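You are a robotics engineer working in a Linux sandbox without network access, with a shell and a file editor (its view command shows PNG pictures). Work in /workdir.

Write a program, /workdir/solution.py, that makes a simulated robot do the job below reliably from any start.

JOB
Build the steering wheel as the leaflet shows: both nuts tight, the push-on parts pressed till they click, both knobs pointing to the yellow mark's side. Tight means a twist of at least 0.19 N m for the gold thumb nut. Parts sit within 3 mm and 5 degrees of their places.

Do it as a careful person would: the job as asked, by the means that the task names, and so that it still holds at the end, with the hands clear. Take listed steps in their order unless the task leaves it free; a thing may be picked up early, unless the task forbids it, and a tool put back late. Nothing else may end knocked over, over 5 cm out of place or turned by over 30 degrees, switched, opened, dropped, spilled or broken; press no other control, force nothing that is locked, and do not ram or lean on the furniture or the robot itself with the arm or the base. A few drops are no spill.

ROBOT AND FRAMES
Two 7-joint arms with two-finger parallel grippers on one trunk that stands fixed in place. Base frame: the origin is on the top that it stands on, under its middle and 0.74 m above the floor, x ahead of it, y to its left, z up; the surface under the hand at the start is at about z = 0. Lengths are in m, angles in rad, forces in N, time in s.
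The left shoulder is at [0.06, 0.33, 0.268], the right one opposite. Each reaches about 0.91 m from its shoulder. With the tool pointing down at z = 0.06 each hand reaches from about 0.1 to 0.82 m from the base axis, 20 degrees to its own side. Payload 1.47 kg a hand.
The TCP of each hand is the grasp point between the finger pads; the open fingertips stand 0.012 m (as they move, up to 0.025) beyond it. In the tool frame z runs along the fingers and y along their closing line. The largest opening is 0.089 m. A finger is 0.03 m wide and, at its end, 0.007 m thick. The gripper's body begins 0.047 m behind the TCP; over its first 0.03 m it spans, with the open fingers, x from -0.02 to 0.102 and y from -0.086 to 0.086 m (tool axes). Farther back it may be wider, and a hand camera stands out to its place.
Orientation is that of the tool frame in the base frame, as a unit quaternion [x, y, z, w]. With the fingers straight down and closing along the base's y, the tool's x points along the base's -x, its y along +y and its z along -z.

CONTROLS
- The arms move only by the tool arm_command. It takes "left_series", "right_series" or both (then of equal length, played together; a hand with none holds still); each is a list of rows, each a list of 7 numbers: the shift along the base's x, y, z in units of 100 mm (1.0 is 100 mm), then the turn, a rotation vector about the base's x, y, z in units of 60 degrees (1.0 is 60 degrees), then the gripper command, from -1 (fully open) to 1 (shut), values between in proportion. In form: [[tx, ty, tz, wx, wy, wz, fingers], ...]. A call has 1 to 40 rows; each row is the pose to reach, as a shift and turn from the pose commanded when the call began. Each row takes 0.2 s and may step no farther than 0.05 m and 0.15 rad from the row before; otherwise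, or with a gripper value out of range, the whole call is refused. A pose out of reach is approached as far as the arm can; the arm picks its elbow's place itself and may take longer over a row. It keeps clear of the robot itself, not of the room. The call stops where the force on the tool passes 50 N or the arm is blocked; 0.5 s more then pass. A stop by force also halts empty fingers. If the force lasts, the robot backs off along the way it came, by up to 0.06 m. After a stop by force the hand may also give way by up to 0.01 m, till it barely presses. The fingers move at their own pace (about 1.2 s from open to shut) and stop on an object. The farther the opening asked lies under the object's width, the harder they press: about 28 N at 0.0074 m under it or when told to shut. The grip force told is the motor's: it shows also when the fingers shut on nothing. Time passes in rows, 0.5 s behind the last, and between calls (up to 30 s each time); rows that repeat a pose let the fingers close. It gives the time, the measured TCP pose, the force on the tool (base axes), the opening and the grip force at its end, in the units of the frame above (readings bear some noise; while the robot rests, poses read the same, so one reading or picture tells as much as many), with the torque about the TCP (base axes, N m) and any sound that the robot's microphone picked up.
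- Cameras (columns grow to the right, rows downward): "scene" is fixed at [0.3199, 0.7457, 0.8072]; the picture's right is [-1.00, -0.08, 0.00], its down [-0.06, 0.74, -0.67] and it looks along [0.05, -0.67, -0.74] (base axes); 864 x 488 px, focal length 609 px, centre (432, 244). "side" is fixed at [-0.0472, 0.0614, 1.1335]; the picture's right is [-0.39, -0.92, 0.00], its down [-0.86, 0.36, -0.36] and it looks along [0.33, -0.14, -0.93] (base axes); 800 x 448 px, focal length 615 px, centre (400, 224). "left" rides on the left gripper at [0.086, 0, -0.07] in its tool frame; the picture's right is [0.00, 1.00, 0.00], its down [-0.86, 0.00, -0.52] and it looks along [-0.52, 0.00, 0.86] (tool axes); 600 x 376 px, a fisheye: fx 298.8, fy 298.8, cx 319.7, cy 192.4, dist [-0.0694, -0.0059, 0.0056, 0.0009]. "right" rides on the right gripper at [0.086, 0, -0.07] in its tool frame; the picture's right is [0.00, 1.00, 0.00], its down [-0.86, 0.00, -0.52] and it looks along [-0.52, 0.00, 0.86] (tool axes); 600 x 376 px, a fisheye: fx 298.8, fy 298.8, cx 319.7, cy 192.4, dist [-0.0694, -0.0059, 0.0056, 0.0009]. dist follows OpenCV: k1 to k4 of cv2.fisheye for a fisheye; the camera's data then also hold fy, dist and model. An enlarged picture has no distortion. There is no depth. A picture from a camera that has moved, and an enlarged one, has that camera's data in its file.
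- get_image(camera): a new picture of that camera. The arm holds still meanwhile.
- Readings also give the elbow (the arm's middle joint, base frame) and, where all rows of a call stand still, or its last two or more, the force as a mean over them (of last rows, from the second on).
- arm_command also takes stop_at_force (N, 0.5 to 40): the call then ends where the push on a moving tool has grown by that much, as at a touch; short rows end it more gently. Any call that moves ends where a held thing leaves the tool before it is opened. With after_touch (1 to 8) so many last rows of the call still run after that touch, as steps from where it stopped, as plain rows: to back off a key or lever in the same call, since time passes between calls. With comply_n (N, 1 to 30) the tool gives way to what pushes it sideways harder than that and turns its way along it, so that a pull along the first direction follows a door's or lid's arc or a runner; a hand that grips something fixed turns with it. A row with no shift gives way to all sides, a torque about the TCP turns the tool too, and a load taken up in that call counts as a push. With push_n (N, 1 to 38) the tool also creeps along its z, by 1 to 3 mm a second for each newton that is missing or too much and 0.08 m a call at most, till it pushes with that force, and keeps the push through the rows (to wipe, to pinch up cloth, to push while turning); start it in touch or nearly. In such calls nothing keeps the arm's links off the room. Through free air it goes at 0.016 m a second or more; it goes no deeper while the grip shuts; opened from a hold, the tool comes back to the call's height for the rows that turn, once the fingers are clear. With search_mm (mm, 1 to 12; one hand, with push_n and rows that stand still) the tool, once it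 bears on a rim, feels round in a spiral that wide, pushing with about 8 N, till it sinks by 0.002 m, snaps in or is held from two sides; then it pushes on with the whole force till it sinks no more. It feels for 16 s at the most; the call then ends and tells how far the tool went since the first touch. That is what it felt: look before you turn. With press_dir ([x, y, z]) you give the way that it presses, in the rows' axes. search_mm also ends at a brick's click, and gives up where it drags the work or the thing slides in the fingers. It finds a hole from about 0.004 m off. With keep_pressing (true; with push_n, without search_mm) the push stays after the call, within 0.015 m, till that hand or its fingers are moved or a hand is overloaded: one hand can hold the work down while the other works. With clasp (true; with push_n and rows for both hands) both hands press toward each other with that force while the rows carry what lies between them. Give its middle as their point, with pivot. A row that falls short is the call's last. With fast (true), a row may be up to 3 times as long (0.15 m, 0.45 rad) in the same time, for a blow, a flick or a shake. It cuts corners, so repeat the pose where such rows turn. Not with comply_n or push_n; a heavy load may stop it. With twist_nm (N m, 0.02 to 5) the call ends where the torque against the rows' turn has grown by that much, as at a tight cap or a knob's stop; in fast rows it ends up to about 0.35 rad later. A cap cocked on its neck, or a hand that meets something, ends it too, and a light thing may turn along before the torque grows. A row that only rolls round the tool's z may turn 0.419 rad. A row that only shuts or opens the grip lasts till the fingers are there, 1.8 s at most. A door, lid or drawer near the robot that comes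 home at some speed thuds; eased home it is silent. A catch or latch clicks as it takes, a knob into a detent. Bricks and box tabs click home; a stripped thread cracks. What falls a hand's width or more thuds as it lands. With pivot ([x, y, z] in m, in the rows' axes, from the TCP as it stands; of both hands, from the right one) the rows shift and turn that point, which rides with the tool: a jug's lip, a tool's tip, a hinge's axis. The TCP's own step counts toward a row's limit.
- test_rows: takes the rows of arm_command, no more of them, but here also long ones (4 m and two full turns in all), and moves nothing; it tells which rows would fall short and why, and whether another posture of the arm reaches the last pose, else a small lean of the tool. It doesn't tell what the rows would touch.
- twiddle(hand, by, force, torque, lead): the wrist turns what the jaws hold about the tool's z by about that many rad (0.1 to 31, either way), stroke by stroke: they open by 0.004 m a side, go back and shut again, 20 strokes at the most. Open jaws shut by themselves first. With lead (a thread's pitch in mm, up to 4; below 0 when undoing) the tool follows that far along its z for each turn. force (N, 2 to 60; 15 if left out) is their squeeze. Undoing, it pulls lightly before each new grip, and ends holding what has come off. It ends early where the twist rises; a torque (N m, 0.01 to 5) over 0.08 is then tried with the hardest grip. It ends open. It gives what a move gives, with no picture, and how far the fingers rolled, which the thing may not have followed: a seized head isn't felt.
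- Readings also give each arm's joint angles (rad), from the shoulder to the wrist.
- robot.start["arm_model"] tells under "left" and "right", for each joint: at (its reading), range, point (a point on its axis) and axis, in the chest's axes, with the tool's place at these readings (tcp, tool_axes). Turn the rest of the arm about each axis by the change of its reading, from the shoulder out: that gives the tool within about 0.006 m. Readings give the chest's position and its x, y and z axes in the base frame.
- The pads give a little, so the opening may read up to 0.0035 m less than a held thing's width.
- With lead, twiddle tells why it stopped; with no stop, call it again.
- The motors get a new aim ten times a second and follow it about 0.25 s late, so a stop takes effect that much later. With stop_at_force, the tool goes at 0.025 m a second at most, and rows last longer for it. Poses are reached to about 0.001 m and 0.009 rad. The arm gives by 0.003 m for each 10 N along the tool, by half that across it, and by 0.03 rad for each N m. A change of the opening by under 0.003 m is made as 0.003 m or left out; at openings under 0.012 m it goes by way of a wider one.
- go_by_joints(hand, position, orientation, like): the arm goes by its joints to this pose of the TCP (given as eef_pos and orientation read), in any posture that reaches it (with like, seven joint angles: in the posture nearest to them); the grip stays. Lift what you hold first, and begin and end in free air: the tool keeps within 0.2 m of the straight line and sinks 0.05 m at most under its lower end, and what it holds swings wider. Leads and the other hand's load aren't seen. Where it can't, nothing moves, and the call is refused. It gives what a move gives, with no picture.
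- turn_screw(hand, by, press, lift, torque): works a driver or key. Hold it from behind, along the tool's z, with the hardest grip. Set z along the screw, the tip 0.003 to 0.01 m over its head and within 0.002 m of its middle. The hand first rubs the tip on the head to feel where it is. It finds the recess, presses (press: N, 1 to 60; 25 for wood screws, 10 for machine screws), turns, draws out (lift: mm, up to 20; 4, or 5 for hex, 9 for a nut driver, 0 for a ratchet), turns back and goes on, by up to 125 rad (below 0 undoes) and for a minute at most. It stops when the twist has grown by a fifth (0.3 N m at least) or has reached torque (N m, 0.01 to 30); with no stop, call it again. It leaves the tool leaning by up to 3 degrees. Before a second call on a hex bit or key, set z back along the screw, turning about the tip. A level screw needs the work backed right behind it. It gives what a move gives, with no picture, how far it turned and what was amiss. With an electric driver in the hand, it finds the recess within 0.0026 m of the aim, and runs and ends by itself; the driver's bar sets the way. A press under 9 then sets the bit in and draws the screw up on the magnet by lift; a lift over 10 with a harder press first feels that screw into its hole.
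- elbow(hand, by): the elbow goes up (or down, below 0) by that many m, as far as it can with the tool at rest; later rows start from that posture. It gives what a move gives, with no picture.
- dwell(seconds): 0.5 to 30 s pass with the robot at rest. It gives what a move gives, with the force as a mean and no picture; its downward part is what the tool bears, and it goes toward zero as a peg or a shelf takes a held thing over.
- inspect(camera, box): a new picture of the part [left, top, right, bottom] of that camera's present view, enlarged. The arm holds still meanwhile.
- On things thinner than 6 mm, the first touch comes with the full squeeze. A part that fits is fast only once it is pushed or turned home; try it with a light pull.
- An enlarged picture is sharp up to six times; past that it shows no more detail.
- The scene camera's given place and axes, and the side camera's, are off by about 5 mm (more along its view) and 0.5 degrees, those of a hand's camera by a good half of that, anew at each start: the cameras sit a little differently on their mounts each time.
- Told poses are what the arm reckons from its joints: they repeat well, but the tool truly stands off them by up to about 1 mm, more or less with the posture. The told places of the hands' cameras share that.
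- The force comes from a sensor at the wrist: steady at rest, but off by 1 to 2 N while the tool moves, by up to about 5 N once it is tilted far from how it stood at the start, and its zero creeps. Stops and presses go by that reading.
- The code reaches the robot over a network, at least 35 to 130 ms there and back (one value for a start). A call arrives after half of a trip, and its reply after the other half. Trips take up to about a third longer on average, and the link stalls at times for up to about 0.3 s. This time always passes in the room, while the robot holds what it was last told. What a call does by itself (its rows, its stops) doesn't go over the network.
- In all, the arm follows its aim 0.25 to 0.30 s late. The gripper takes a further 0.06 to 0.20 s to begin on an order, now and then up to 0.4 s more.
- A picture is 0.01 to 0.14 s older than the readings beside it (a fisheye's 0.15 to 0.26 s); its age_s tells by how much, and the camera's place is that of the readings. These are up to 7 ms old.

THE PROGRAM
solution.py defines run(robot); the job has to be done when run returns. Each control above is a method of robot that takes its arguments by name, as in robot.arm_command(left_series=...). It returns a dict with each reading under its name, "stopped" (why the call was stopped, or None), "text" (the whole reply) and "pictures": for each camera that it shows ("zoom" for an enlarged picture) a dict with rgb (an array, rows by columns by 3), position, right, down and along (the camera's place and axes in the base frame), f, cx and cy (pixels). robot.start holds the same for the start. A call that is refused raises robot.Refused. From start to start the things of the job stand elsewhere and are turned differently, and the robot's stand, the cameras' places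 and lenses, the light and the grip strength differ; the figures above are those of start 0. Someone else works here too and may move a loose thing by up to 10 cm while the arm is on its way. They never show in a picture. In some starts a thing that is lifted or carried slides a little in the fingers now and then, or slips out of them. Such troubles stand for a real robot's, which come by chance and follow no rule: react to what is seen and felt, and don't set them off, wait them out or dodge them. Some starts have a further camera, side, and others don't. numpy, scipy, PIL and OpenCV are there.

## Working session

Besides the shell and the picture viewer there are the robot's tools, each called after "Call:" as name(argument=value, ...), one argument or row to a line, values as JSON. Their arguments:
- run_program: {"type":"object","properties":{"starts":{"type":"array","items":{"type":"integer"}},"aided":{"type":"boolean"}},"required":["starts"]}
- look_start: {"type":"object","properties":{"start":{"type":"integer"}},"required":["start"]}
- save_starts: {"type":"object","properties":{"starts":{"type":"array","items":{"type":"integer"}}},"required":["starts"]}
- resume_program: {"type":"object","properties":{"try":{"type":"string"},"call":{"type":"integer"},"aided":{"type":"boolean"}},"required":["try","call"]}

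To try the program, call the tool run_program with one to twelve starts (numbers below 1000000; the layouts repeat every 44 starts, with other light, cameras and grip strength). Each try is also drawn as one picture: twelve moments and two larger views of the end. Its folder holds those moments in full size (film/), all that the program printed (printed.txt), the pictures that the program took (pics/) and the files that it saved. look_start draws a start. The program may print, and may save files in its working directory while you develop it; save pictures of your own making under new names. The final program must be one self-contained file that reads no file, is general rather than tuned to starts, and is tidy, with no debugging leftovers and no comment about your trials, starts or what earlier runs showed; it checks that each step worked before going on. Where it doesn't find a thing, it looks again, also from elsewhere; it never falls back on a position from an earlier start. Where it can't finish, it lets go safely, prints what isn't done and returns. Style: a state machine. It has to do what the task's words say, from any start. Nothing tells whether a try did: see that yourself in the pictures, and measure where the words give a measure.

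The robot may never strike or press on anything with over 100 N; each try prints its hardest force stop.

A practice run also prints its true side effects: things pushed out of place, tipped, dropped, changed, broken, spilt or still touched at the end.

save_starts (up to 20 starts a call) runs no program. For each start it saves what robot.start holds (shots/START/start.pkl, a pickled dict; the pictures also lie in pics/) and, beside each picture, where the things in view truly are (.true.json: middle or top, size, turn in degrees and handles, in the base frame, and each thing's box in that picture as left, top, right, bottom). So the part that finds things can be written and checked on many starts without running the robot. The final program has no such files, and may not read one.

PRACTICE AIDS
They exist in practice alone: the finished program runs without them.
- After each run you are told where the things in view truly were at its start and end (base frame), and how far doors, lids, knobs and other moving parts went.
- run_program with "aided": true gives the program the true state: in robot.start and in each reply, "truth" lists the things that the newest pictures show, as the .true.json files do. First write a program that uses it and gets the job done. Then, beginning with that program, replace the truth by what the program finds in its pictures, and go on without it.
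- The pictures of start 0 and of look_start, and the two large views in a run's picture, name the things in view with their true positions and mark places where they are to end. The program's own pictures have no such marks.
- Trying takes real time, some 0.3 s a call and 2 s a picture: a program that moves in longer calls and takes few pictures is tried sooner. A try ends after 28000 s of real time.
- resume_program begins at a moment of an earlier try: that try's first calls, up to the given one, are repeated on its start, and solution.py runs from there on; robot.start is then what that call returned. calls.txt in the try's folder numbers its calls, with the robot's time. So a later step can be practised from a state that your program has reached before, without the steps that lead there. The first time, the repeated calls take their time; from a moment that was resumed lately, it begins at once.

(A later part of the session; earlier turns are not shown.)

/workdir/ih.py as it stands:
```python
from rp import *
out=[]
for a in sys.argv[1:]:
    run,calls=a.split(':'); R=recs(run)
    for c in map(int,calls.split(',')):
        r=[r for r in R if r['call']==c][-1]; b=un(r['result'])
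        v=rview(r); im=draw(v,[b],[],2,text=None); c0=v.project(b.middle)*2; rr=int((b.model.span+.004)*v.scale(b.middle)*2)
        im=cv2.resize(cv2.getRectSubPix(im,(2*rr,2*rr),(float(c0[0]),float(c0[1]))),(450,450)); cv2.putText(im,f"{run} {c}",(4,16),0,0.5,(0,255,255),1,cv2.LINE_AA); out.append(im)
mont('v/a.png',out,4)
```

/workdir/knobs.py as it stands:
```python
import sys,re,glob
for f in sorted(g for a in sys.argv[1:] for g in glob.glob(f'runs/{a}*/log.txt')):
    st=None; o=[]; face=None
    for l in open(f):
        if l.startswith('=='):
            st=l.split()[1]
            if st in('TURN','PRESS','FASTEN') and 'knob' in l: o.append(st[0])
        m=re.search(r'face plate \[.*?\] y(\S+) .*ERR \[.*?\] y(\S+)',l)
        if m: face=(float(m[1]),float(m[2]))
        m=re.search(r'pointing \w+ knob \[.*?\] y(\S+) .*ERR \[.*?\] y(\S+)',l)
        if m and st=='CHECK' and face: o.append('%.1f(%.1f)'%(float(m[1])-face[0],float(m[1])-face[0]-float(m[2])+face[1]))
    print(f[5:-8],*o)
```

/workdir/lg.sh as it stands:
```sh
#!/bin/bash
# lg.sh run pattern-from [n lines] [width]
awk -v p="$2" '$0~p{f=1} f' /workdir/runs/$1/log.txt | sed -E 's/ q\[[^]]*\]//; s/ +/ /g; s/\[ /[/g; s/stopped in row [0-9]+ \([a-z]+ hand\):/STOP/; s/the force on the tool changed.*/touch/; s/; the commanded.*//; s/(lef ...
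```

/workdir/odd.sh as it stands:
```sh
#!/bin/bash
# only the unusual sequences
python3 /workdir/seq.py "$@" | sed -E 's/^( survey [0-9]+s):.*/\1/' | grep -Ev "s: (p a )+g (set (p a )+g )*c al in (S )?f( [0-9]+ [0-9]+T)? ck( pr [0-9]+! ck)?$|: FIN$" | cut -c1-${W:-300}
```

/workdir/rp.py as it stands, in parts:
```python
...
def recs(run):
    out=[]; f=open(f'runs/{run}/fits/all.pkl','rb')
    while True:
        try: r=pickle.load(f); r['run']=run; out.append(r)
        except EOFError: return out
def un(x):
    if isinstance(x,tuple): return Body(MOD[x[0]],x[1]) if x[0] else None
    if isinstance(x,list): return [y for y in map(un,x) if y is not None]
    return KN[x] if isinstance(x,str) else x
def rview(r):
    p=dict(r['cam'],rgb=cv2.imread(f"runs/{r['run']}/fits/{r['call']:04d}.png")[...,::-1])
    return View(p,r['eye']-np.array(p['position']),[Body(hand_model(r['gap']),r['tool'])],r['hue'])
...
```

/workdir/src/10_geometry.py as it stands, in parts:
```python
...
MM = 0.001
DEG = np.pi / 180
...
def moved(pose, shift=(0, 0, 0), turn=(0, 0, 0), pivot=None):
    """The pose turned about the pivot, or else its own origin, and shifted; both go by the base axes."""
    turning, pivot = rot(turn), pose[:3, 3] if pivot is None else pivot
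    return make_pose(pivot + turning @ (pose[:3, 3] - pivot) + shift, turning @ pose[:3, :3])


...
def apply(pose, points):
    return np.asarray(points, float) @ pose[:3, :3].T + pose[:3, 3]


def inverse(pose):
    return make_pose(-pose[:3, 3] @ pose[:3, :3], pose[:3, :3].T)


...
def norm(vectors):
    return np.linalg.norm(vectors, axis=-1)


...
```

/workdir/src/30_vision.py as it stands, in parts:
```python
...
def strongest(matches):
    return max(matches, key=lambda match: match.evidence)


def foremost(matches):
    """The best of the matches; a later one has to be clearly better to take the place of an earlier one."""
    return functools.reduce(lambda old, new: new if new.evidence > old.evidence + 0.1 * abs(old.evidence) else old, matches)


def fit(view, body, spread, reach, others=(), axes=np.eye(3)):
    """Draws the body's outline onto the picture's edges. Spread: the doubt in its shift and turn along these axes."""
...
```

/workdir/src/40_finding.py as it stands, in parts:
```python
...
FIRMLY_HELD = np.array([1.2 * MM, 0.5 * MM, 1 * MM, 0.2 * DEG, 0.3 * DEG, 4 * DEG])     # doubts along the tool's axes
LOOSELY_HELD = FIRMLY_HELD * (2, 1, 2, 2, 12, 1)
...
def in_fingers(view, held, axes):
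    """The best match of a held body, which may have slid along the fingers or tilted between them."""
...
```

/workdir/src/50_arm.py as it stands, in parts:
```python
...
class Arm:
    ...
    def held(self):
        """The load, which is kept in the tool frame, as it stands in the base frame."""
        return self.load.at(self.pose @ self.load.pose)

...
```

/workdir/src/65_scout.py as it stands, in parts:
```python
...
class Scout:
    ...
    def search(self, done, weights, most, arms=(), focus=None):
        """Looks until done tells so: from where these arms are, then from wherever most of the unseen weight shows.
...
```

Call:
run_program(
  starts=[28,29,25,3,30,31,32,33],
  aided=true,
)

```text
start 28: the program ran to its end; ended at 1113 s after 616 calls; force stops 0; side effects: none; picture: runs/032_start28/film.png
truly, at the start (base frame, m): green circuit board middle [0.095, 0.156, 0.006], turned -3.0 degrees; aluminium face plate middle [0.401, -0.462, 0.008], turned 180.0 degrees; dash display middle [0.174, 0.031, 0.01], turned -95.0 degrees; shift light bar middle [0.315, 0.286, 0.006], turned 125.0 degrees; gold thumb nut middle [0.15, -0.358, 0.008], turned 99.0 degrees; gold thumb nut middle [0.367, 0.039, 0.008], turned 83.0 degrees; orange knob middle [0.649, -0.439, 0.009], turned -84.0 degrees; purple knob middle [0.416, 0.178, 0.009], turned 70.0 degrees; red button cap middle [0.227, -0.444, 0.007], turned 37.0 degrees; yellow button cap middle [0.484, -0.112, 0.007], turned -163.0 degrees; green button cap middle [0.608, -0.476, 0.007], turned -146.0 degrees; blue button cap middle [0.202, -0.202, 0.007], turned 106.0 degrees; red hand grip middle [0.42, 0.29, 0.01], turned -174.0 degrees; red hand grip middle [0.384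, -0.625, 0.01], turned -131.0 degrees; carbon wheel plate middle [0.381, -0.17, 0.044], turned -90.0 degrees; leaflet middle [0.669, -0.126, 0.133], turned -92.0 degrees
truly, at the end (base frame, m): green circuit board middle [0.378, -0.171, 0.056], turned -90.0 degrees; aluminium face plate middle [0.378, -0.17, 0.074], turned -90.0 degrees; dash display middle [0.39, -0.17, 0.062], turned -90.0 degrees; shift light bar middle [0.422, -0.17, 0.062], turned 90.0 degrees; gold thumb nut middle [0.338, -0.236, 0.076], turned 130.0 degrees; gold thumb nut middle [0.337, -0.104, 0.076], turned 39.0 degrees; orange knob middle [0.345, -0.135, 0.08], turned -90.0 degrees; purple knob middle [0.345, -0.205, 0.08], turned -89.0 degrees; red button cap middle [0.414, -0.112, 0.078], turned 111.0 degrees; yellow button cap middle [0.378, -0.112, 0.078], turned -163.0 degrees; green button cap middle [0.414, -0.228, 0.078], turned -148.0 degrees; blue button cap middle [0.378, -0.228, 0.078], turned 76.0 degrees; red hand grip middle [0.377, -0.052, 0.056], turned 91.0 degrees; red hand grip middle [0.378, -0.288, 0.056], turned -90.0 degrees
The steering wheel is built.

start 29: the program ran to its end; ended at 1196 s after 638 calls; force stops 0; side effects: none; picture: runs/032_start29/film.png
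truly, at the start (base frame, m): green circuit board middle [0.364, 0.159, 0.006], turned -112.0 degrees; aluminium face plate middle [0.314, -0.56, 0.008], turned -76.0 degrees; dash display middle [0.195, 0.222, 0.01], turned 54.0 degrees; shift light bar middle [0.172, -0.05, 0.006], turned -127.0 degrees; gold thumb nut middle [0.158, -0.15, 0.008], turned 16.0 degrees; gold thumb nut middle [0.238, 0.124, 0.008], turned -122.0 degrees; orange knob middle [0.415, -0.361, 0.009], turned 119.0 degrees; purple knob middle [0.592, 0.181, 0.009], turned 0.0 degrees; red button cap middle [0.15, -0.286, 0.007], turned 168.0 degrees; yellow button cap middle [0.341, -0.34, 0.007], turned -24.0 degrees; green button cap middle [0.226, -0.024, 0.007], turned 146.0 degrees; blue button cap middle [0.523, -0.552, 0.007], turned 177.0 degrees; red hand grip middle [0.334, 0.34, 0.01], turned 100.0 degrees; red hand grip middle [0.594, -0.518, 0.01], turned 20.0 degrees; carbon wheel plate middle [0.331, -0.12, 0.044], turned -90.0 degrees; leaflet middle [0.576, -0.163, 0.133], turned -92.0 degrees
truly, at the end (base frame, m): green circuit board middle [0.327, -0.121, 0.056], turned -90.0 degrees; aluminium face plate middle [0.327, -0.121, 0.074], turned -90.0 degrees; dash display middle [0.339, -0.121, 0.062], turned -91.0 degrees; shift light bar middle [0.371, -0.121, 0.062], turned -90.0 degrees; gold thumb nut middle [0.287, -0.186, 0.076], turned -21.0 degrees; gold thumb nut middle [0.288, -0.054, 0.076], turned 178.0 degrees; orange knob middle [0.294, -0.085, 0.08], turned -90.0 degrees; purple knob middle [0.294, -0.155, 0.08], turned -89.0 degrees; red button cap middle [0.363, -0.063, 0.078], turned 168.0 degrees; yellow button cap middle [0.327, -0.063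, 0.078], turned 66.0 degrees; green button cap middle [0.363, -0.179, 0.078], turned 117.0 degrees; blue button cap middle [0.327, -0.179, 0.078], turned -141.0 degrees; red hand grip middle [0.329, -0.002, 0.056], turned 90.0 degrees; red hand grip middle [0.327, -0.238, 0.056], turned 90.0 degrees
The steering wheel is built.

start 25: the program ran to its end; ended at 1271 s after 718 calls; force stops 0; side effects: none; picture: runs/032_start25/film.png
truly, at the start (base frame, m): green circuit board middle [0.384, 0.459, 0.006], turned -157.0 degrees; aluminium face plate middle [0.414, -0.289, 0.008], turned 26.0 degrees; dash display middle [0.169, 0.294, 0.01], turned 132.0 degrees; shift light bar middle [0.313, 0.328, 0.006], turned -90.0 degrees; gold thumb nut middle [0.385, 0.225, 0.008], turned -111.0 degrees; gold thumb nut middle [0.277, 0.024, 0.008], turned 75.0 degrees; orange knob middle [0.212, -0.227, 0.009], turned -123.0 degrees; purple knob middle [0.503, 0.211, 0.009], turned 79.0 degrees; red button cap middle [0.259, -0.048, 0.007], turned 155.0 degrees; yellow button cap middle [0.508, 0.034, 0.007], turned 19.0 degrees; green button cap middle [0.424, -0.405, 0.007], turned 161.0 degrees; blue button cap middle [0.187, -0.021, 0.007], turned -114.0 degrees; red hand grip middle [0.657, 0.431, 0.01], turned 90.0 degrees; red hand grip middle [0.623, -0.306, 0.01], turned -165.0 degrees; carbon wheel plate middle [0.381, 0.03, 0.044], turned -90.0 degrees; leaflet middle [0.659, 0.147, 0.133], turned -88.0 degrees
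truly, at the end (base frame, m): green circuit board middle [0.377, 0.029, 0.056], turned -91.0 degrees; aluminium face plate middle [0.377, 0.03, 0.074], turned -91.0 degrees; dash display middle [0.389, 0.029, 0.062], turned -91.0 degrees; shift light bar middle [0.421, 0.029, 0.062], turned 89.0 degrees; gold thumb nut middle [0.339, 0.097, 0.076], turned -168.0 degrees; gold thumb nut middle [0.337, -0.035, 0.077], turned 120.0 degrees; orange knob middle [0.344, 0.065, 0.08], turned -90.0 degrees; purple knob middle [0.344, -0.005, 0.08], turned -91.0 degrees; red button cap middle [0.414, 0.088, 0.078], turned 107.0 degrees; yellow button cap middle [0.378, 0.088, 0.078], turned 17.0 degrees; green button cap middle [0.412, -0.028, 0.078], turned 110.0 degrees; blue button cap middle [0.376, -0.028, 0.078], turned -116.0 degrees; red hand grip middle [0.379, 0.148, 0.056], turned 90.0 degrees; red hand grip middle [0.376, -0.088, 0.056], turned -91.0 degrees
The steering wheel is built.

start 3: the program ran to its end; ended at 1084 s after 591 calls; force stops 0; side effects: none; picture: runs/032_start3/film.png
truly, at the start (base frame, m): green circuit board middle [0.376, 0.195, 0.006], turned 16.0 degrees; aluminium face plate middle [0.427, -0.375, 0.008], turned -105.0 degrees; dash display middle [0.535, 0.256, 0.01], turned -158.0 degrees; shift light bar middle [0.652, 0.241, 0.006], turned -107.0 degrees; gold thumb nut middle [0.192, -0.255, 0.008], turned -107.0 degrees; gold thumb nut middle [0.261, -0.162, 0.008], turned 77.0 degrees; orange knob middle [0.354, -0.248, 0.009], turned 114.0 degrees; purple knob middle [0.379, 0.375, 0.009], turned -80.0 degrees; red button cap middle [0.305, -0.318, 0.007], turned -30.0 degrees; yellow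 button cap middle [0.182, -0.188, 0.007], turned 59.0 degrees; green button cap middle [0.075, -0.423, 0.007], turned 1.0 degrees; blue button cap middle [0.308, -0.248, 0.007], turned -24.0 degrees; red hand grip middle [0.517, 0.133, 0.01], turned -21.0 degrees; red hand grip middle [0.583, -0.388, 0.01], turned 157.0 degrees; carbon wheel plate middle [0.381, -0.07, 0.044], turned -90.0 degrees; leaflet middle [0.681, -0.074, 0.133], turned -91.0 degrees
truly, at the end (base frame, m): green circuit board middle [0.378, -0.07, 0.056], turned -93.0 degrees; aluminium face plate middle [0.378, -0.07, 0.074], turned -93.0 degrees; dash display middle [0.39, -0.071, 0.062], turned -93.0 degrees; shift light bar middle [0.422, -0.072, 0.062], turned 87.0 degrees; gold thumb nut middle [0.341, -0.002, 0.076], turned -105.0 degrees; gold thumb nut middle [0.335, -0.134, 0.076], turned 88.0 degrees; orange knob middle [0.347, -0.033, 0.08], turned -93.0 degrees; purple knob middle [0.343, -0.103, 0.08], turned -93.0 degrees; red button cap middle [0.417, -0.013, 0.078], turned 34.0 degrees; yellow button cap middle [0.381, -0.012, 0.078], turned 58.0 degrees; green button cap middle [0.411, -0.129, 0.078], turned 102.0 degrees; blue button cap middle [0.375, -0.127, 0.078], turned 2.0 degrees; red hand grip middle [0.383, 0.048, 0.056], turned -93.0 degrees; red hand grip middle [0.373, -0.188, 0.056], turned -93.0 degrees
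The steering wheel is built.

start 30: the program ran to its end; ended at 1223 s after 646 calls; force stops 0; side effects: none; picture: runs/032_start30/film.png
truly, at the start (base frame, m): green circuit board middle [0.35, 0.207, 0.006], turned 1.0 degrees; aluminium face plate middle [0.371, -0.259, 0.008], turned -159.0 degrees; dash display middle [0.449, 0.065, 0.01], turned 111.0 degrees; shift light bar middle [0.381, 0.355, 0.006], turned 38.0 degrees; gold thumb nut middle [0.181, -0.18, 0.008], turned -177.0 degrees; gold thumb nut middle [0.134, 0.189, 0.008], turned 110.0 degrees; orange knob middle [0.604, -0.309, 0.009], turned 39.0 degrees; purple knob middle [0.635, 0.238, 0.009], turned -125.0 degrees; red button cap middle [0.51, -0.411, 0.007], turned 94.0 degrees; yellow button cap middle [0.523, -0.312, 0.007], turned 105.0 degrees; green button cap middle [0.224, -0.042, 0.007], turned 60.0 degrees; blue button cap middle [0.221, -0.358, 0.007], turned -47.0 degrees; red hand grip middle [0.276, 0.411, 0.01], turned -161.0 degrees; red hand grip middle [0.368, -0.496, 0.01], turned -102.0 degrees; leaflet middle [0.608, -0.056, 0.133], turned -91.0 degrees; carbon wheel plate middle [0.331, -0.02, 0.044], turned -90.0 degrees
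truly, at the end (base frame, m): green circuit board middle [0.327, -0.02, 0.056], turned -92.0 degrees; aluminium face plate middle [0.327, -0.02, 0.074], turned -92.0 degrees; dash display middle [0.339, -0.021, 0.062], turned -93.0 degrees; shift light bar middle [0.371, -0.022, 0.062], turned -93.0 degrees; gold thumb nut middle [0.285, -0.084, 0.077], turned 119.0 degrees; gold thumb nut middle [0.291, 0.047, 0.076], turned 105.0 degrees; orange knob middle [0.296, 0.017, 0.08], turned -91.0 degrees; purple knob middle [0.293, -0.053, 0.08], turned -93.0 degrees; red button cap middle [0.366, 0.037, 0.078], turned -170.0 degrees; yellow button cap middle [0.33, 0.038, 0.078], turned -116.0 degrees; green button cap middle [0.361, -0.079, 0.078], turned 18.0 degrees; blue button cap middle [0.325, -0.077, 0.078], turned -11.0 degrees; red hand grip middle [0.333, 0.098, 0.056], turned 87.0 degrees; red hand grip middle [0.323, -0.138, 0.056], turned -92.0 degrees
The steering wheel is built.

start 31: the program ran to its end; ended at 1075 s after 595 calls; force stops 0; side effects: none; picture: runs/032_start31/film.png
truly, at the start (base frame, m): green circuit board middle [0.354, 0.198, 0.006], turned 167.0 degrees; aluminium face plate middle [0.513, -0.482, 0.008], turned 31.0 degrees; dash display middle [0.291, 0.333, 0.01], turned -88.0 degrees; shift light bar middle [0.17, 0.265, 0.006], turned -139.0 degrees; gold thumb nut middle [0.122, -0.111, 0.008], turned -154.0 degrees; gold thumb nut middle [0.477, 0.09, 0.008], turned -93.0 degrees; orange knob middle [0.425, -0.363, 0.009], turned 80.0 degrees; purple knob middle [0.582, 0.341, 0.009], turned -137.0 degrees; red button cap middle [0.49, -0.295, 0.007], turned 155.0 degrees; yellow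 button cap middle [0.236, -0.289, 0.007], turned 79.0 degrees; green button cap middle [0.584, -0.262, 0.007], turned 1.0 degrees; blue button cap middle [0.273, -0.205, 0.007], turned -126.0 degrees; red hand grip middle [0.401, 0.402, 0.01], turned -179.0 degrees; red hand grip middle [0.389, -0.198, 0.01], turned 95.0 degrees; carbon wheel plate middle [0.331, -0.02, 0.044], turned -90.0 degrees; leaflet middle [0.615, 0.004, 0.133], turned -86.0 degrees
truly, at the end (base frame, m): green circuit board middle [0.328, -0.02, 0.056], turned -91.0 degrees; aluminium face plate middle [0.328, -0.019, 0.074], turned -91.0 degrees; dash display middle [0.34, -0.02, 0.062], turned -91.0 degrees; shift light bar middle [0.372, -0.021, 0.062], turned 89.0 degrees; gold thumb nut middle [0.287, -0.085, 0.077], turned 166.0 degrees; gold thumb nut middle [0.289, 0.047, 0.076], turned -153.0 degrees; orange knob middle [0.296, 0.016, 0.08], turned -90.0 degrees; purple knob middle [0.295, -0.054, 0.08], turned -91.0 degrees; red button cap middle [0.365, 0.038, 0.078], turned 169.0 degrees; yellow button cap middle [0.329, 0.039, 0.078], turned 91.0 degrees; green button cap middle [0.364, -0.078, 0.078], turned 17.0 degrees; blue button cap middle [0.328, -0.077, 0.078], turned -95.0 degrees; red hand grip middle [0.33, 0.098, 0.056], turned 89.0 degrees; red hand grip middle [0.326, -0.138, 0.056], turned 89.0 degrees
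The steering wheel is built.

start 32: the program ran to its end; ended at 1178 s after 650 calls; force stops 0; side effects: none; picture: runs/032_start32/film.png
truly, at the start (base frame, m): green circuit board middle [0.261, 0.124, 0.006], turned -4.0 degrees; aluminium face plate middle [0.194, -0.533, 0.008], turned 124.0 degrees; dash display middle [0.407, 0.244, 0.01], turned -175.0 degrees; shift light bar middle [0.302, 0.266, 0.006], turned 137.0 degrees; gold thumb nut middle [0.227, -0.123, 0.008], turned 25.0 degrees; gold thumb nut middle [0.157, -0.205, 0.008], turned -45.0 degrees; orange knob middle [0.435, -0.24, 0.009], turned -110.0 degrees; purple knob middle [0.591, 0.151, 0.009], turned 6.0 degrees; red button cap middle [0.153, -0.26, 0.007], turned 109.0 degrees; yellow button cap middle [0.478, -0.126, 0.007], turned -54.0 degrees; green button cap middle [0.23, -0.043, 0.007], turned 142.0 degrees; blue button cap middle [0.411, -0.61, 0.007], turned 170.0 degrees; red hand grip middle [0.442, -0.009, 0.01], turned -169.0 degrees; red hand grip middle [0.356, -0.436, 0.01], turned 38.0 degrees; carbon wheel plate middle [0.331, -0.12, 0.044], turned -90.0 degrees; leaflet middle [0.633, -0.101, 0.133], turned -89.0 degrees
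truly, at the end (base frame, m): green circuit board middle [0.328, -0.12, 0.056], turned -91.0 degrees; aluminium face plate middle [0.328, -0.12, 0.074], turned -91.0 degrees; dash display middle [0.34, -0.12, 0.062], turned -91.0 degrees; shift light bar middle [0.372, -0.121, 0.062], turned 89.0 degrees; gold thumb nut middle [0.287, -0.185, 0.077], turned -50.0 degrees; gold thumb nut middle [0.289, -0.054, 0.076], turned -25.0 degrees; orange knob middle [0.296, -0.084, 0.08], turned -92.0 degrees; purple knob middle [0.294, -0.154, 0.08], turned -91.0 degrees; red button cap middle [0.365, -0.063, 0.078], turned 124.0 degrees; yellow button cap middle [0.329, -0.062, 0.078], turned -39.0 degrees; green button cap middle [0.363, -0.179, 0.078], turned 80.0 degrees; blue button cap middle [0.327, -0.178, 0.078], turned -148.0 degrees; red hand grip middle [0.33, -0.002, 0.056], turned 89.0 degrees; red hand grip middle [0.325, -0.238, 0.056], turned 89.0 degrees
The steering wheel is built.

start 33: the program ran to its end; ended at 1291 s after 737 calls; force stops 0; side effects: none; picture: runs/032_start33/film.png
truly, at the start (base frame, m): green circuit board middle [0.42, 0.32, 0.006], turned 91.0 degrees; aluminium face plate middle [0.348, -0.292, 0.008], turned -115.0 degrees; dash display middle [0.25, -0.017, 0.01], turned 79.0 degrees; shift light bar middle [0.134, 0.025, 0.006], turned -86.0 degrees; gold thumb nut middle [0.168, -0.144, 0.008], turned -17.0 degrees; gold thumb nut middle [0.531, 0.039, 0.008], turned -145.0 degrees; orange knob middle [0.476, -0.143, 0.009], turned -98.0 degrees; purple knob middle [0.209, 0.469, 0.009], turned -121.0 degrees; red button cap middle [0.533, -0.215, 0.007], turned 133.0 degrees;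 yellow button cap middle [0.225, 0.103, 0.007], turned -140.0 degrees; green button cap middle [0.478, -0.087, 0.007], turned -58.0 degrees; blue button cap middle [0.535, 0.112, 0.007], turned 96.0 degrees; red hand grip middle [0.437, 0.513, 0.01], turned 83.0 degrees; red hand grip middle [0.548, -0.337, 0.01], turned 98.0 degrees; carbon wheel plate middle [0.382, 0.08, 0.044], turned -90.0 degrees; leaflet middle [0.676, 0.086, 0.133], turned -89.0 degrees
truly, at the end (base frame, m): green circuit board middle [0.377, 0.08, 0.056], turned -93.0 degrees; aluminium face plate middle [0.378, 0.08, 0.074], turned -93.0 degrees; dash display middle [0.389, 0.079, 0.062], turned -93.0 degrees; shift light bar middle [0.421, 0.078, 0.062], turned -93.0 degrees; gold thumb nut middle [0.341, 0.148, 0.076], turned -26.0 degrees; gold thumb nut middle [0.335, 0.016, 0.077], turned 153.0 degrees; orange knob middle [0.346, 0.117, 0.08], turned -93.0 degrees; purple knob middle [0.343, 0.047, 0.08], turned -93.0 degrees; red button cap middle [0.416, 0.136, 0.078], turned 85.0 degrees; yellow button cap middle [0.38, 0.138, 0.078], turned -179.0 degrees; green button cap middle [0.411, 0.021, 0.078], turned -30.0 degrees; blue button cap middle [0.375, 0.022, 0.078], turned 63.0 degrees; red hand grip middle [0.383, 0.198, 0.056], turned 87.0 degrees; red hand grip middle [0.373, -0.038, 0.056], turned 87.0 degrees
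The steering wheel is built.
```

```bash
cd /workdir && cp -r src src_bak2 2>/dev/null; ./odd.sh $(ls runs | grep ^032) | cut -c1-400; python3 knobs.py 032 | tail -20 | cut -c1-200
```

```text
## 032_start25
 survey 35s
 display 131s: p a FIND <z10 t0/0 e0> p a g set p a g c al in f ck pr 30! ck
 green cap 128s: p a g c DROP FIND <z6 t0/0 e2> p a g c al [align] BLK set FIND <z10 t90/90 e1> p a g set p a g c al in f ck pr 30! ck
## 032_start28
 survey 48s
 light bar 102s: p a FIND <z6 t90/90 e2> p a g set p a g c al in f ck pr 20! ck
## 032_start29
 survey 50s
 light bar 148s: p a g set p a FIND <z6 t90/90 e2> p a g set p a g c al in S f ck pr ck
## 032_start3
 survey 39s
 thumb nut 169s: p a g c al in S- f 20 12T ck
## 032_start30
 survey 39s
 red cap 80s: p a FIND <z6 t0/0 e1> p a g [grasp] BLK p a g c al in S f ck pr 30! ck
 yellow cap 59s: p a FIND <z6 t0/0 e3> p a g c al in S f ck pr 20! ck
 hand grip 78s: p a g c al in S- al in f ck pr 30! ck
## 032_start31
 survey 30s
 light bar 121s: p a g set p a g set p a g c al in S f ck pr ck
 face plate 64s: p a g c DROP FIND <z8 t0/0 e2> p a g c al in S f ck
 purple knob 65s: p a FIND <z9 t0/0 e1> p a g c al in f ck pr 30! ck
## 032_start32
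 survey 34s
 thumb nut 241s: p a p a g set p a g c al in S- al in S- f 18 13T ck
 yellow cap 84s: p a g c al [align] BLK set p a g c al in S f ck pr 20! ck
## 032_start33
 survey 55s
 circuit board 53s: p a g DROP FIND <z6 t0/0 e2> p a g c al in f ck
 light bar 159s: p a g set DROP FIND <z6 t90/90 e1> p a g set p a g set p a g c al in S f ck pr ck
 red cap 133s: p a g c DROP FIND <z10 t90/90 e2> p a g set p a g set p a g c al in S f ck pr 20! ck
 yellow cap 102s: p a g c al [align] BLK set p a g c al in S f ck pr 30! ck
 blue cap 44s: p a g c al in S f ck pr ck
 hand grip 81s: p a g c al in S- al in S f ck pr 30! ck
032_start25 F 0.6(1.0) P 0.2(1.0) F -1.0(-0.0) P -1.4(0.0)
032_start28 F -0.3(0.0) P 0.4(-0.0) F 1.6(1.0) P 1.3(2.0)
032_start29 F 0.0(0.0) P 0.1(-0.0) F 1.1(1.0) P 1.2(1.0)
032_start3 F -0.4(-0.0) P -0.3(0.0) F -0.9(-0.0) P 0.0(0.0)
032_start30 F 1.5(1.0) P 1.2(1.0) F -0.7(-1.0) P -0.9(-1.0)
032_start31 F 0.6(1.0) P 0.8(1.0) F -0.8(0.0) P -0.6(-0.0)
032_start32 F -0.7(-1.0) P -0.8(-1.0) F -0.5(0.0) P -0.2(-0.0)
032_start33 F -0.1(-1.0) P -0.3(-1.0) F 0.1(0.0) P 0.1(0.0)
```

```bash
cd /workdir && for r in 032_start25 032_start32 032_start33 030_start29; do echo $r; grep -B3 "RAISED Blocked \['align" runs/$r/log.txt | cut -c1-190; done; grep -h "in_fingers" runs/032_*/log.txt | awk '{print $5,$6, $4}' | sed 's/su//' | sort | awk '{k=$2; if($2=="cap"||$2=="knob")k=$2; a[$1" "$2]=a[$1" "$2]" "$3} END{for(k in a)print k,a[k]}' | head -0; grep -h "in_fingers" runs/032_*/log.txt | python3 -c "
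import sys,re,collections
D=collections.defaultdict(list)
for l in sys.stdin:
    m=re.search(r'sh(\S+) su(\S+) ev\S+ (\w+ ?\w*) ',l); D[m.group(3)].append(m.group(2)[-2:])
for k,v in D.items(): print(k,' '.join(sorted(v)))
"
```

```text
032_start25
== ALIGN green cap (58, 36) t990 real 2976
      pinpoint #515 sh0.23 su0.98 ev318 face plate [376.4  31.9  74.3] y-90.4 t0.1 ERR [-0.6  1.9  0.3] y0.6 T0
      in_fingers #515 sh0.21 su0.00 ev-14 green cap [413.8 -29.4  95.7] y29.0 t0.0 ERR [  0.8  10.6 -57.3] y142.0 T8
   RAISED Blocked ['align:1903']
032_start32
== ALIGN yellow cap (-58, 0) t902 real 2846
      pinpoint #445 sh0.24 su0.88 ev210 face plate [ 326.3 -119.8   73.1] y-90.8 t0.5 ERR [-1.7 -0.8 -0.9] y0.2 T0
      in_fingers #445 sh1.00 su0.31 ev-26 yellow cap [329.1 -61.8  95.5] y-1.0 t0.2 ERR [-0.9 -1.8  0.5] y54.0 T0
   RAISED Blocked ['align:1903']
032_start33
== ALIGN yellow cap (-58, 0) t1000 real 3054
      pinpoint #533 sh0.33 su0.91 ev305 face plate [374.6  80.   69.6] y-91.4 t0.3 ERR [-2.4 -0.  -4.4] y-0.4 T0
      in_fingers #533 sh1.00 su0.33 ev-23 yellow cap [377.6 135.5  95.7] y-31.2 t0.4 ERR [-1.4 -0.5 -0.3] y145.8 T0
   RAISED Blocked ['align:1903']
030_start29
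== ALIGN light bar (0, 44) t189 real 551
      settle #124 sh0.81 su0.90 ev751 circuit board [ 326.2 -120.9   56.3] y-90.1 t0.2 ERR [-0.8  0.1  0.3] y-0.1 T0
      in_fingers #124 sh1.00 su0.35 ev-77 light bar [ 371.7 -121.1   81.6] y89.5 t0.1 ERR [-0.3 -0.1 -0.4] y-0.5 T0
   RAISED Blocked ['align:1882']
circuit board 73 73 74 75 75 77 78 79 79 79 80 80 82
light bar 48 49 55 59 61 64 66 71 72 72
display 73 74 75 76 76 76 76 77 93 93 93
face plate 83 84 85 88 89 89 89 90 90 90 90 90
thumb nut 75 77 77 79 79 81 81 82 82 84 85 86 86 87 88 88 88 88 90 91 91 92 93 93
orange knob 82 84 84 85 86 89 89 91 91 92
purple knob 84 88 88 90 91 91 91 94 94 95
red cap 68 73 75 77 77 80 82 85 88
yellow cap 31 33 56 57 60 62 66 68 72 72 80 84 93
green cap 00 57 63 67 70 74 74 81 86 86
blue cap 41 58 62 72 72 75 77 78 80
hand grip 67 73 77 77 79 81 81 82 82 82 82 83 83 83 83 83 84 85 85 85 86 86 87 88 88 89 89 89 89 90
```

```bash
cd /workdir && python3 ih.py 032_start32:445 032_start33:533 030_start29:124 032_start25:515 && cp v/a.png v/b.png && ./lg.sh 032_start25 "== FIND green" 400 | grep -v "hue fails" | grep -B32 -A22 "#515" | head -64
```

```text
== FIND green cap (58, 36) t972 real 2934
 settle #498 sh0.08 su0.13 ev-77 leaflet [553.3 -132.8 132.7] y-78.0 t55.0 ERR [-105.7 -279.8 -0.3] y10.0 T0
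 recognise #499 sh1.00 su0.99 ev67 green cap [455.2 -154.5 6.5] y1.1 t0.0 ERR [-0.8 1.5 -0.5] y154.1 T0
 NOTED green cap [455.2 -154.5 6.5] y1.1 t0.0 ERR [-0.8 1.5 -0.5] y154.1 T0
== PLAN green cap (58, 36) t974 real 2940
 plan right cost 1.5 turn -4.1887902047863905 open 35 from [-118.9 0. ] to [413.6 -28.8 98.9] [-90.7 -0. ] 0.2s
== APPROACH green cap (58, 36) t974 real 2940
 500 t976 go_b0 r [454.8 -154.8 117.8] y-118.8 l-0.1 g50.4 F[-0.5 0.3 0.3] 
 recognise #502 sh1.00 su0.93 ev57 green cap [455. -154.4 6.5] y2.0 t0.0 ERR [-1. 1.6 -0.5] y155.0 T0
 503 t978 a1 r [454.8 -154.8 117.8] y-118.7 l-0.2 g35.3 F[-0.6 0.3 0.4] 
 504 t980 a2 r [454.4 -155.1 62.9] y-118.7 l-0.2 g35.3 F[-0.3 0.5 0.6] 
 recognise #506 sh1.00 su0.96 ev62 green cap [455.3 -154.6 6.5] y1.4 t0.0 ERR [-0.7 1.4 -0.5] y154.4 T0
== GRASP green cap (58, 36) t980 real 2954
 508 t982 a1 r [454.8 -155.1 54.2] y-118.7 l-0.2 g35.3 F[-0.4 0.4 0.3] 
 509 t984 a7 r [455.2 -154.9 28.2] y-118.7 l-0.2 g35.3 F[-0.7 0.4 0.4] {'sf': 5}
 510 t985 a1 r [455.2 -154.9 28.2] y-118.7 l-0.2 g18.9 F[-0.7 0.4 0.7] 
 511 t987 a3 r [454.9 -154.1 53.1] y-118.7 l-0.2 g18.9 F[-0.3 0.3 0.5] 
== CARRY green cap (58, 36) t987 real 2969
 513 t990 a10 r [413.7 -29.3 117.2] y-91.0 l-0.0 g6.1 F[-0.5 0.4 0.7] 
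== ALIGN green cap (58, 36) t990 real 2976
 pinpoint #515 sh0.23 su0.98 ev318 face plate [376.4 31.9 74.3] y-90.4 t0.1 ERR [-0.6 1.9 0.3] y0.6 T0
 in_fingers #515 sh0.21 su0.00 ev-14 green cap [413.8 -29.4 95.7] y29.0 t0.0 ERR [0.8 10.6 -57.3] y142.0 T8
 RAISED Blocked ['align:1903']
== BLOCKED green cap (58, 36) t991 real 2981
 516 t994 a2 r [413.7 -28.9 146.3] y-91.0 l-0.0 g6.1 F[-0.7 0.2 0.4] {'sf': 20}
== SET_DOWN green cap (58, 36) t994 real 2988
 518 t997 a12 r [525.3 -150.2 47.7] y-90.9 l-0.2 g6.1 F[-0.6 0.8 0.6] 
 519 t1000 a8 r [525.6 -149.8 24.6] y-90.9 l-0.2 g6.1 F[-0.1 0.4 0.6] {'sf': 3} STOP touch
 520 t1001 a1 r [526.2 -149.6 25.4] y-90.9 l-0.2 g17.6 F[0.6 0.5 2.4] 
 521 t1002 a4 r [524.7 -150.3 114.4] y-90.9 l0.2 g18.1 F[-0.5 0.3 0.4] 
 522 t1004 a1 r [524.9 -150.2 114.4] y-90.9 l0.2 g50.0 F[-0.3 0.4 0.3] 
 recognise #524 sh1.00 su0.00 ev-67 green cap [523.9 -142.7 6.5] y29.1 t0.0 ERR [-40.1 27.3 -2.5] y134.1 T90
== FIND green cap (58, 36) t1005 real 3012
 settle #525 sh0.15 su0.14 ev-163 leaflet [701. -29. 132.7] y-102.0 t55.0 ERR [42. -176. -0.3] y-14.0 T0
 recognise #526 sh1.00 su0.98 ev63 green cap [563. -169.3 9.5] y-105.0 t90.0 ERR [-1. 0.7 0.5] y0.0 T90
 NOTED green cap [563. -169.3 9.5] y-105.0 t90.0 ERR [-1. 0.7 0.5] y0.0 T90
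== PLAN green cap (58, 36) t1005 real 3017
 plan right cost 2.2 turn None open 35 from [-15. -5.] to [537.7 -178.3 24.9] [-165. 57.2] 0.5s
== APPROACH green cap (58, 36) t1005 real 3018
 527 t1009 go_b0 r [556.8 -167.2 117.4] y-14.8 l-5.1 g50.0 F[-0.2 0.6 0.6] 
 recognise #529 sh1.00 su0.99 ev66 green cap [563.2 -170.3 9.5] y-104.2 t90.0 ERR [-0.8 -0.3 0.5] y0.8 T90
 530 t1012 a1 r [556.6 -167.4 117.8] y-15.0 l-5.1 g34.9 F[-0.3 0.3 0.7] 
 531 t1013 a2 r [556.6 -168.9 61.7] y-14.0 l-4.9 g34.9 F[-0.3 0.5 0.7] 
 recognise #533 sh1.00 su0.98 ev65 green cap [562.9 -170.4 9.5] y-104.2 t90.0 ERR [-1.1 -0.4 0.5] y0.8 T90
```

View /workdir/v/b.png

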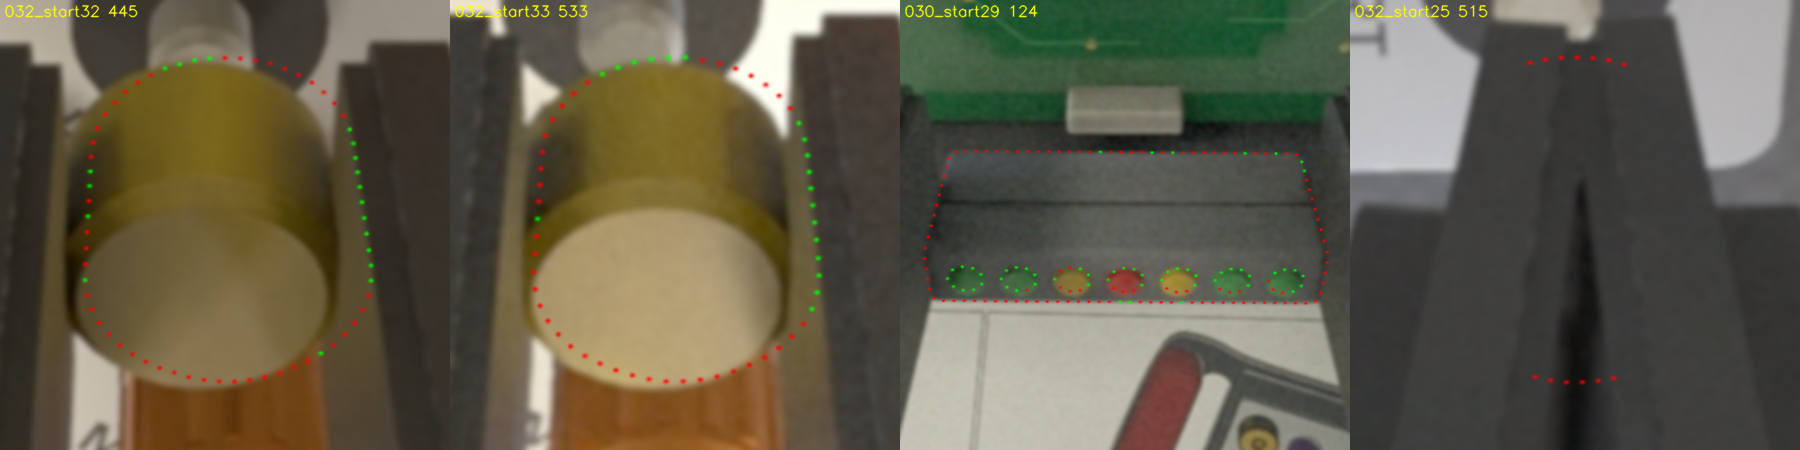

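```bash
cd /workdir && cat > t_inh.py <<'E'
from rp import *
import multiprocessing as mp
def variant(view, held, axes):
    slid = foremost(fit(view, held.moved(axes @ (across, 0, along) * MM), FIRMLY_HELD, 2 * MM, axes=axes)
                    for along in (0, 3, 6, 9, 12) for across in (0, -2.5, 2.5))
    centred = slid.body.moved(axes[:, 1] * ((held.middle - slid.body.middle) @ axes[:, 1]))
    slid = strongest([slid, *[fit(view, body.moved(axes[:, 1] * side * MM), FIRMLY_HELD, 0.9 * MM, axes=axes) for body in (centred,) for side in (0, -1, 1)]])
    tilted = foremost(fit(view, slid.body.moved(turn=axes[:, 1] * tilt * DEG), LOOSELY_HELD, 3 * MM, axes=axes)
                      for tilt in (0, -5, 5, -11, 11))
    return tilted if tilted.support > slid.support + 0.15 else slid
def one(run):
    out=[]
    for r in recs(run):
        if r['fn']=='in_fingers':
            v=rview(r); held,axes=un(r['args'][0]),r['args'][1]
            f=lambda m:(m.support,apply(inverse(r['tool']),m.body.middle)*1e3,m.body.tilt/DEG)
            out.append(dict(run=run,call=r['call'],name=r['args'][0][0],a=f(in_fingers(v,held,axes)),b=f(variant(v,held,axes))))
    return out
if __name__=='__main__':
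    runs=[p.split('/')[-1] for g in('029','030','032') for p in sorted(glob.glob(f'runs/{g}_*'))]
    with mp.Pool(2) as P: D=sum(P.map(one,runs,1),[])
    np.set_printoptions(precision=1)
    for name in KN:
        L=[d for d in D if d['name']==name]
        print(name,len(L),*[(np.percentile([d[k][0] for d in L],[0,10,50])*100,np.percentile([abs(d[k][1][1]) for d in L],[50,90,100])) for k in 'ab'])
    for d in D:
        if norm(d['a'][1]-d['b'][1])>0.7: print(d['run'][1:],d['call'],d['name'],'%.2f'%d['a'][0],d['a'][1],'%.2f'%d['b'][0],d['b'][1])
E
time python3 t_inh.py | tail -60 | sed 's/array//g'
```

```text
circuit board 42 (([66.1, 68. , 77.8]), ([3.5, 4.9, 5.3])) (([66.3, 68.1, 78. ]), ([3.5, 4.9, 5.3]))
light bar 31 (([35. , 50.7, 59.4]), ([0.6, 1.4, 1.8])) (([35.8, 51.1, 60.5]), ([0.7, 1.4, 1.8]))
display 31 (([73.5, 75.3, 76.1]), ([0.3, 1.6, 1.9])) (([73.5, 75.3, 76.1]), ([0.3, 1.6, 1.9]))
face plate 34 (([83.4, 85.3, 88.9]), ([33.4, 34.2, 34.8])) (([83.4, 85.7, 89.3]), ([33.4, 34.2, 34.8]))
thumb nut 92 (([73.3, 76.5, 83.1]), ([0.8, 1.3, 1.9])) (([73.4, 78.7, 85. ]), ([0.9, 1.3, 2.2]))
orange knob 27 (([81.6, 83.7, 88.8]), ([0.9, 1.4, 1.5])) (([82.5, 85.9, 90.7]), ([1. , 1.4, 1.5]))
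purple knob 26 (([82.9, 85. , 90.4]), ([0.5, 1.2, 1.4])) (([82.9, 86.7, 92.3]), ([0.6, 1.2, 1.5]))
red cap 22 (([46.4, 73.2, 78.6]), ([0.8, 1.5, 1.9])) (([49.8, 73.3, 80.3]), ([0.8, 1.6, 1.9]))
yellow cap 29 (([31.2, 55.5, 72.2]), ([0.3, 0.7, 1. ])) (([55.9, 57.8, 72.2]), ([0.4, 1.1, 1.8]))
green cap 29 (([ 0. , 63.4, 73.2]), ([0.9, 1.9, 2.2])) (([ 0. , 66. , 77.2]), ([1. , 2.1, 2.5]))
blue cap 23 (([41.2, 57.7, 72.3]), ([0.4, 0.9, 1.3])) (([46.6, 60.2, 76.2]), ([0.6, 1.3, 1.8]))
hand grip 61 (([67.4, 77.4, 83.3]), ([1.2, 1.6, 2.7])) (([68.4, 80.1, 84.7]), ([1.2, 1.6, 2.7]))
29_start17 444 green cap 0.86 [-1.1  1.1 21.7] 0.88 [-0.6  1.2 21.2]
29_start17 498 blue cap 0.72 [ 1.9  0.5 18.2] 0.67 [ 0.   1.1 20.2]
29_start19 377 orange knob 0.90 [ 1. -1. 19.] 0.91 [ 1.6 -1.1 18.2]
29_start19 591 blue cap 0.60 [-6.  -0.9 21.1] 0.74 [-6.4 -1.8 21.1]
29_start20 250 thumb nut 0.79 [-1.   1.  26.5] 0.85 [-0.4  1.1 25.8]
30_start18 262 thumb nut 0.94 [-2.4 -1.  26.6] 0.82 [-0.7 -1.  24.7]
30_start22 237 thumb nut 0.89 [-1.2 -1.2 25.8] 0.90 [-0.7 -1.3 25.2]
30_start27 273 thumb nut 0.91 [-1.5  1.5 26.3] 0.76 [-0.1  1.2 24.8]
30_start27 464 red cap 0.86 [-0.5  0.9 22.1] 0.87 [ 0.1  1.  21.4]
30_start28 228 thumb nut 0.75 [-0.4  0.9 25.4] 0.79 [ 0.2  1.3 24.8]
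32_start25 515 green cap 0.00 [ 0.   0.  21.4] 0.00 [ 0.  -1.  21.4]
32_start28 430 yellow cap 0.68 [ 2.4  0.4 17.9] 0.56 [ 0.7  1.1 20.1]
32_start28 522 blue cap 0.75 [ 2.9  0.9 18.9] 0.76 [ 1.4  1.5 20.6]
32_start28 594 hand grip 0.88 [-1.4 -0.3 23.3] 0.89 [-1.5 -0.3 24. ]
32_start30 216 thumb nut 0.91 [-3.9 -1.  25.7] 0.80 [-1.9 -1.  23.6]
32_start30 542 blue cap 0.41 [-2.8  0.2 24. ] 0.47 [-2.8 -1.1 23.8]
32_start32 445 yellow cap 0.31 [-0.2 -0.  21.1] 0.63 [-0.3 -1.8 20.9]
32_start33 533 yellow cap 0.33 [-3.2 -0.2 21. ] 0.56 [-3.5 -1.6 20.9]
real	2m44.508s
user	4m50.420s
sys	0m0.784s
```

```bash
cd /workdir && ls && ls src x && wc -l src/* && cat build.sh && diff -rq src src_bak2
```

```text
ba.py
base.py
build.sh
c_fing.py
c_parts.py
c_parts2.py
c_wheel.py
c_z.py
delta_l.pkl
delta_r.pkl
dev.py
e1.py
e2.py
e3.py
e4.py
e5.py
e6.py
ed.py
ih.py
ins.py
kin.py
knobs.py
leaf.py
lg.sh
lib0.py
m_col.py
m_face.py
m_grip.py
m_small.py
m_wheel.py
mk.sh
mont.py
nuts.py
o1.txt
o2.txt
odd.sh
pics
rect.py
rp.py
runs
seq.py
shots
solution.py
src
src_bak1
src_bak2
start0
t_a.py
t_cal.py
t_col.py
t_draw.py
t_find.py
t_fp.py
t_hand.py
t_held.py
t_held2.py
t_hue.py
t_inh.py
t_leads.py
t_onwheel.py
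t_plan.py
t_probe.py
t_ptr.py
t_route.py
t_seat.py
t_self.py
t_self2.py
t_size.py
t_table.py
v
wheel_fit.pkl
x
src:
10_geometry.py
20_models.py
25_parts.py
28_kinds.py
30_vision.py
40_finding.py
50_arm.py
55_world.py
60_planner.py
65_scout.py
70_job.py
90_dev.py

x:
drops.py
e26.py
probe.py
quick.py
self.py
survey.py
    97 src/10_geometry.py
   137 src/20_models.py
    87 src/25_parts.py
    68 src/28_kinds.py
   214 src/30_vision.py
   221 src/40_finding.py
   236 src/50_arm.py
    86 src/55_world.py
   377 src/60_planner.py
   171 src/65_scout.py
   352 src/70_job.py
   124 src/90_dev.py
  2170 total
#!/bin/bash
# build.sh final | dev [extra.py]
cd /workdir
if [ "$1" = final ]; then cat src/[1-8]*.py > solution.py; else cat src/[1-9]*.py $2 > solution.py; fi
python3 -c "import solution" && wc -l solution.py
```

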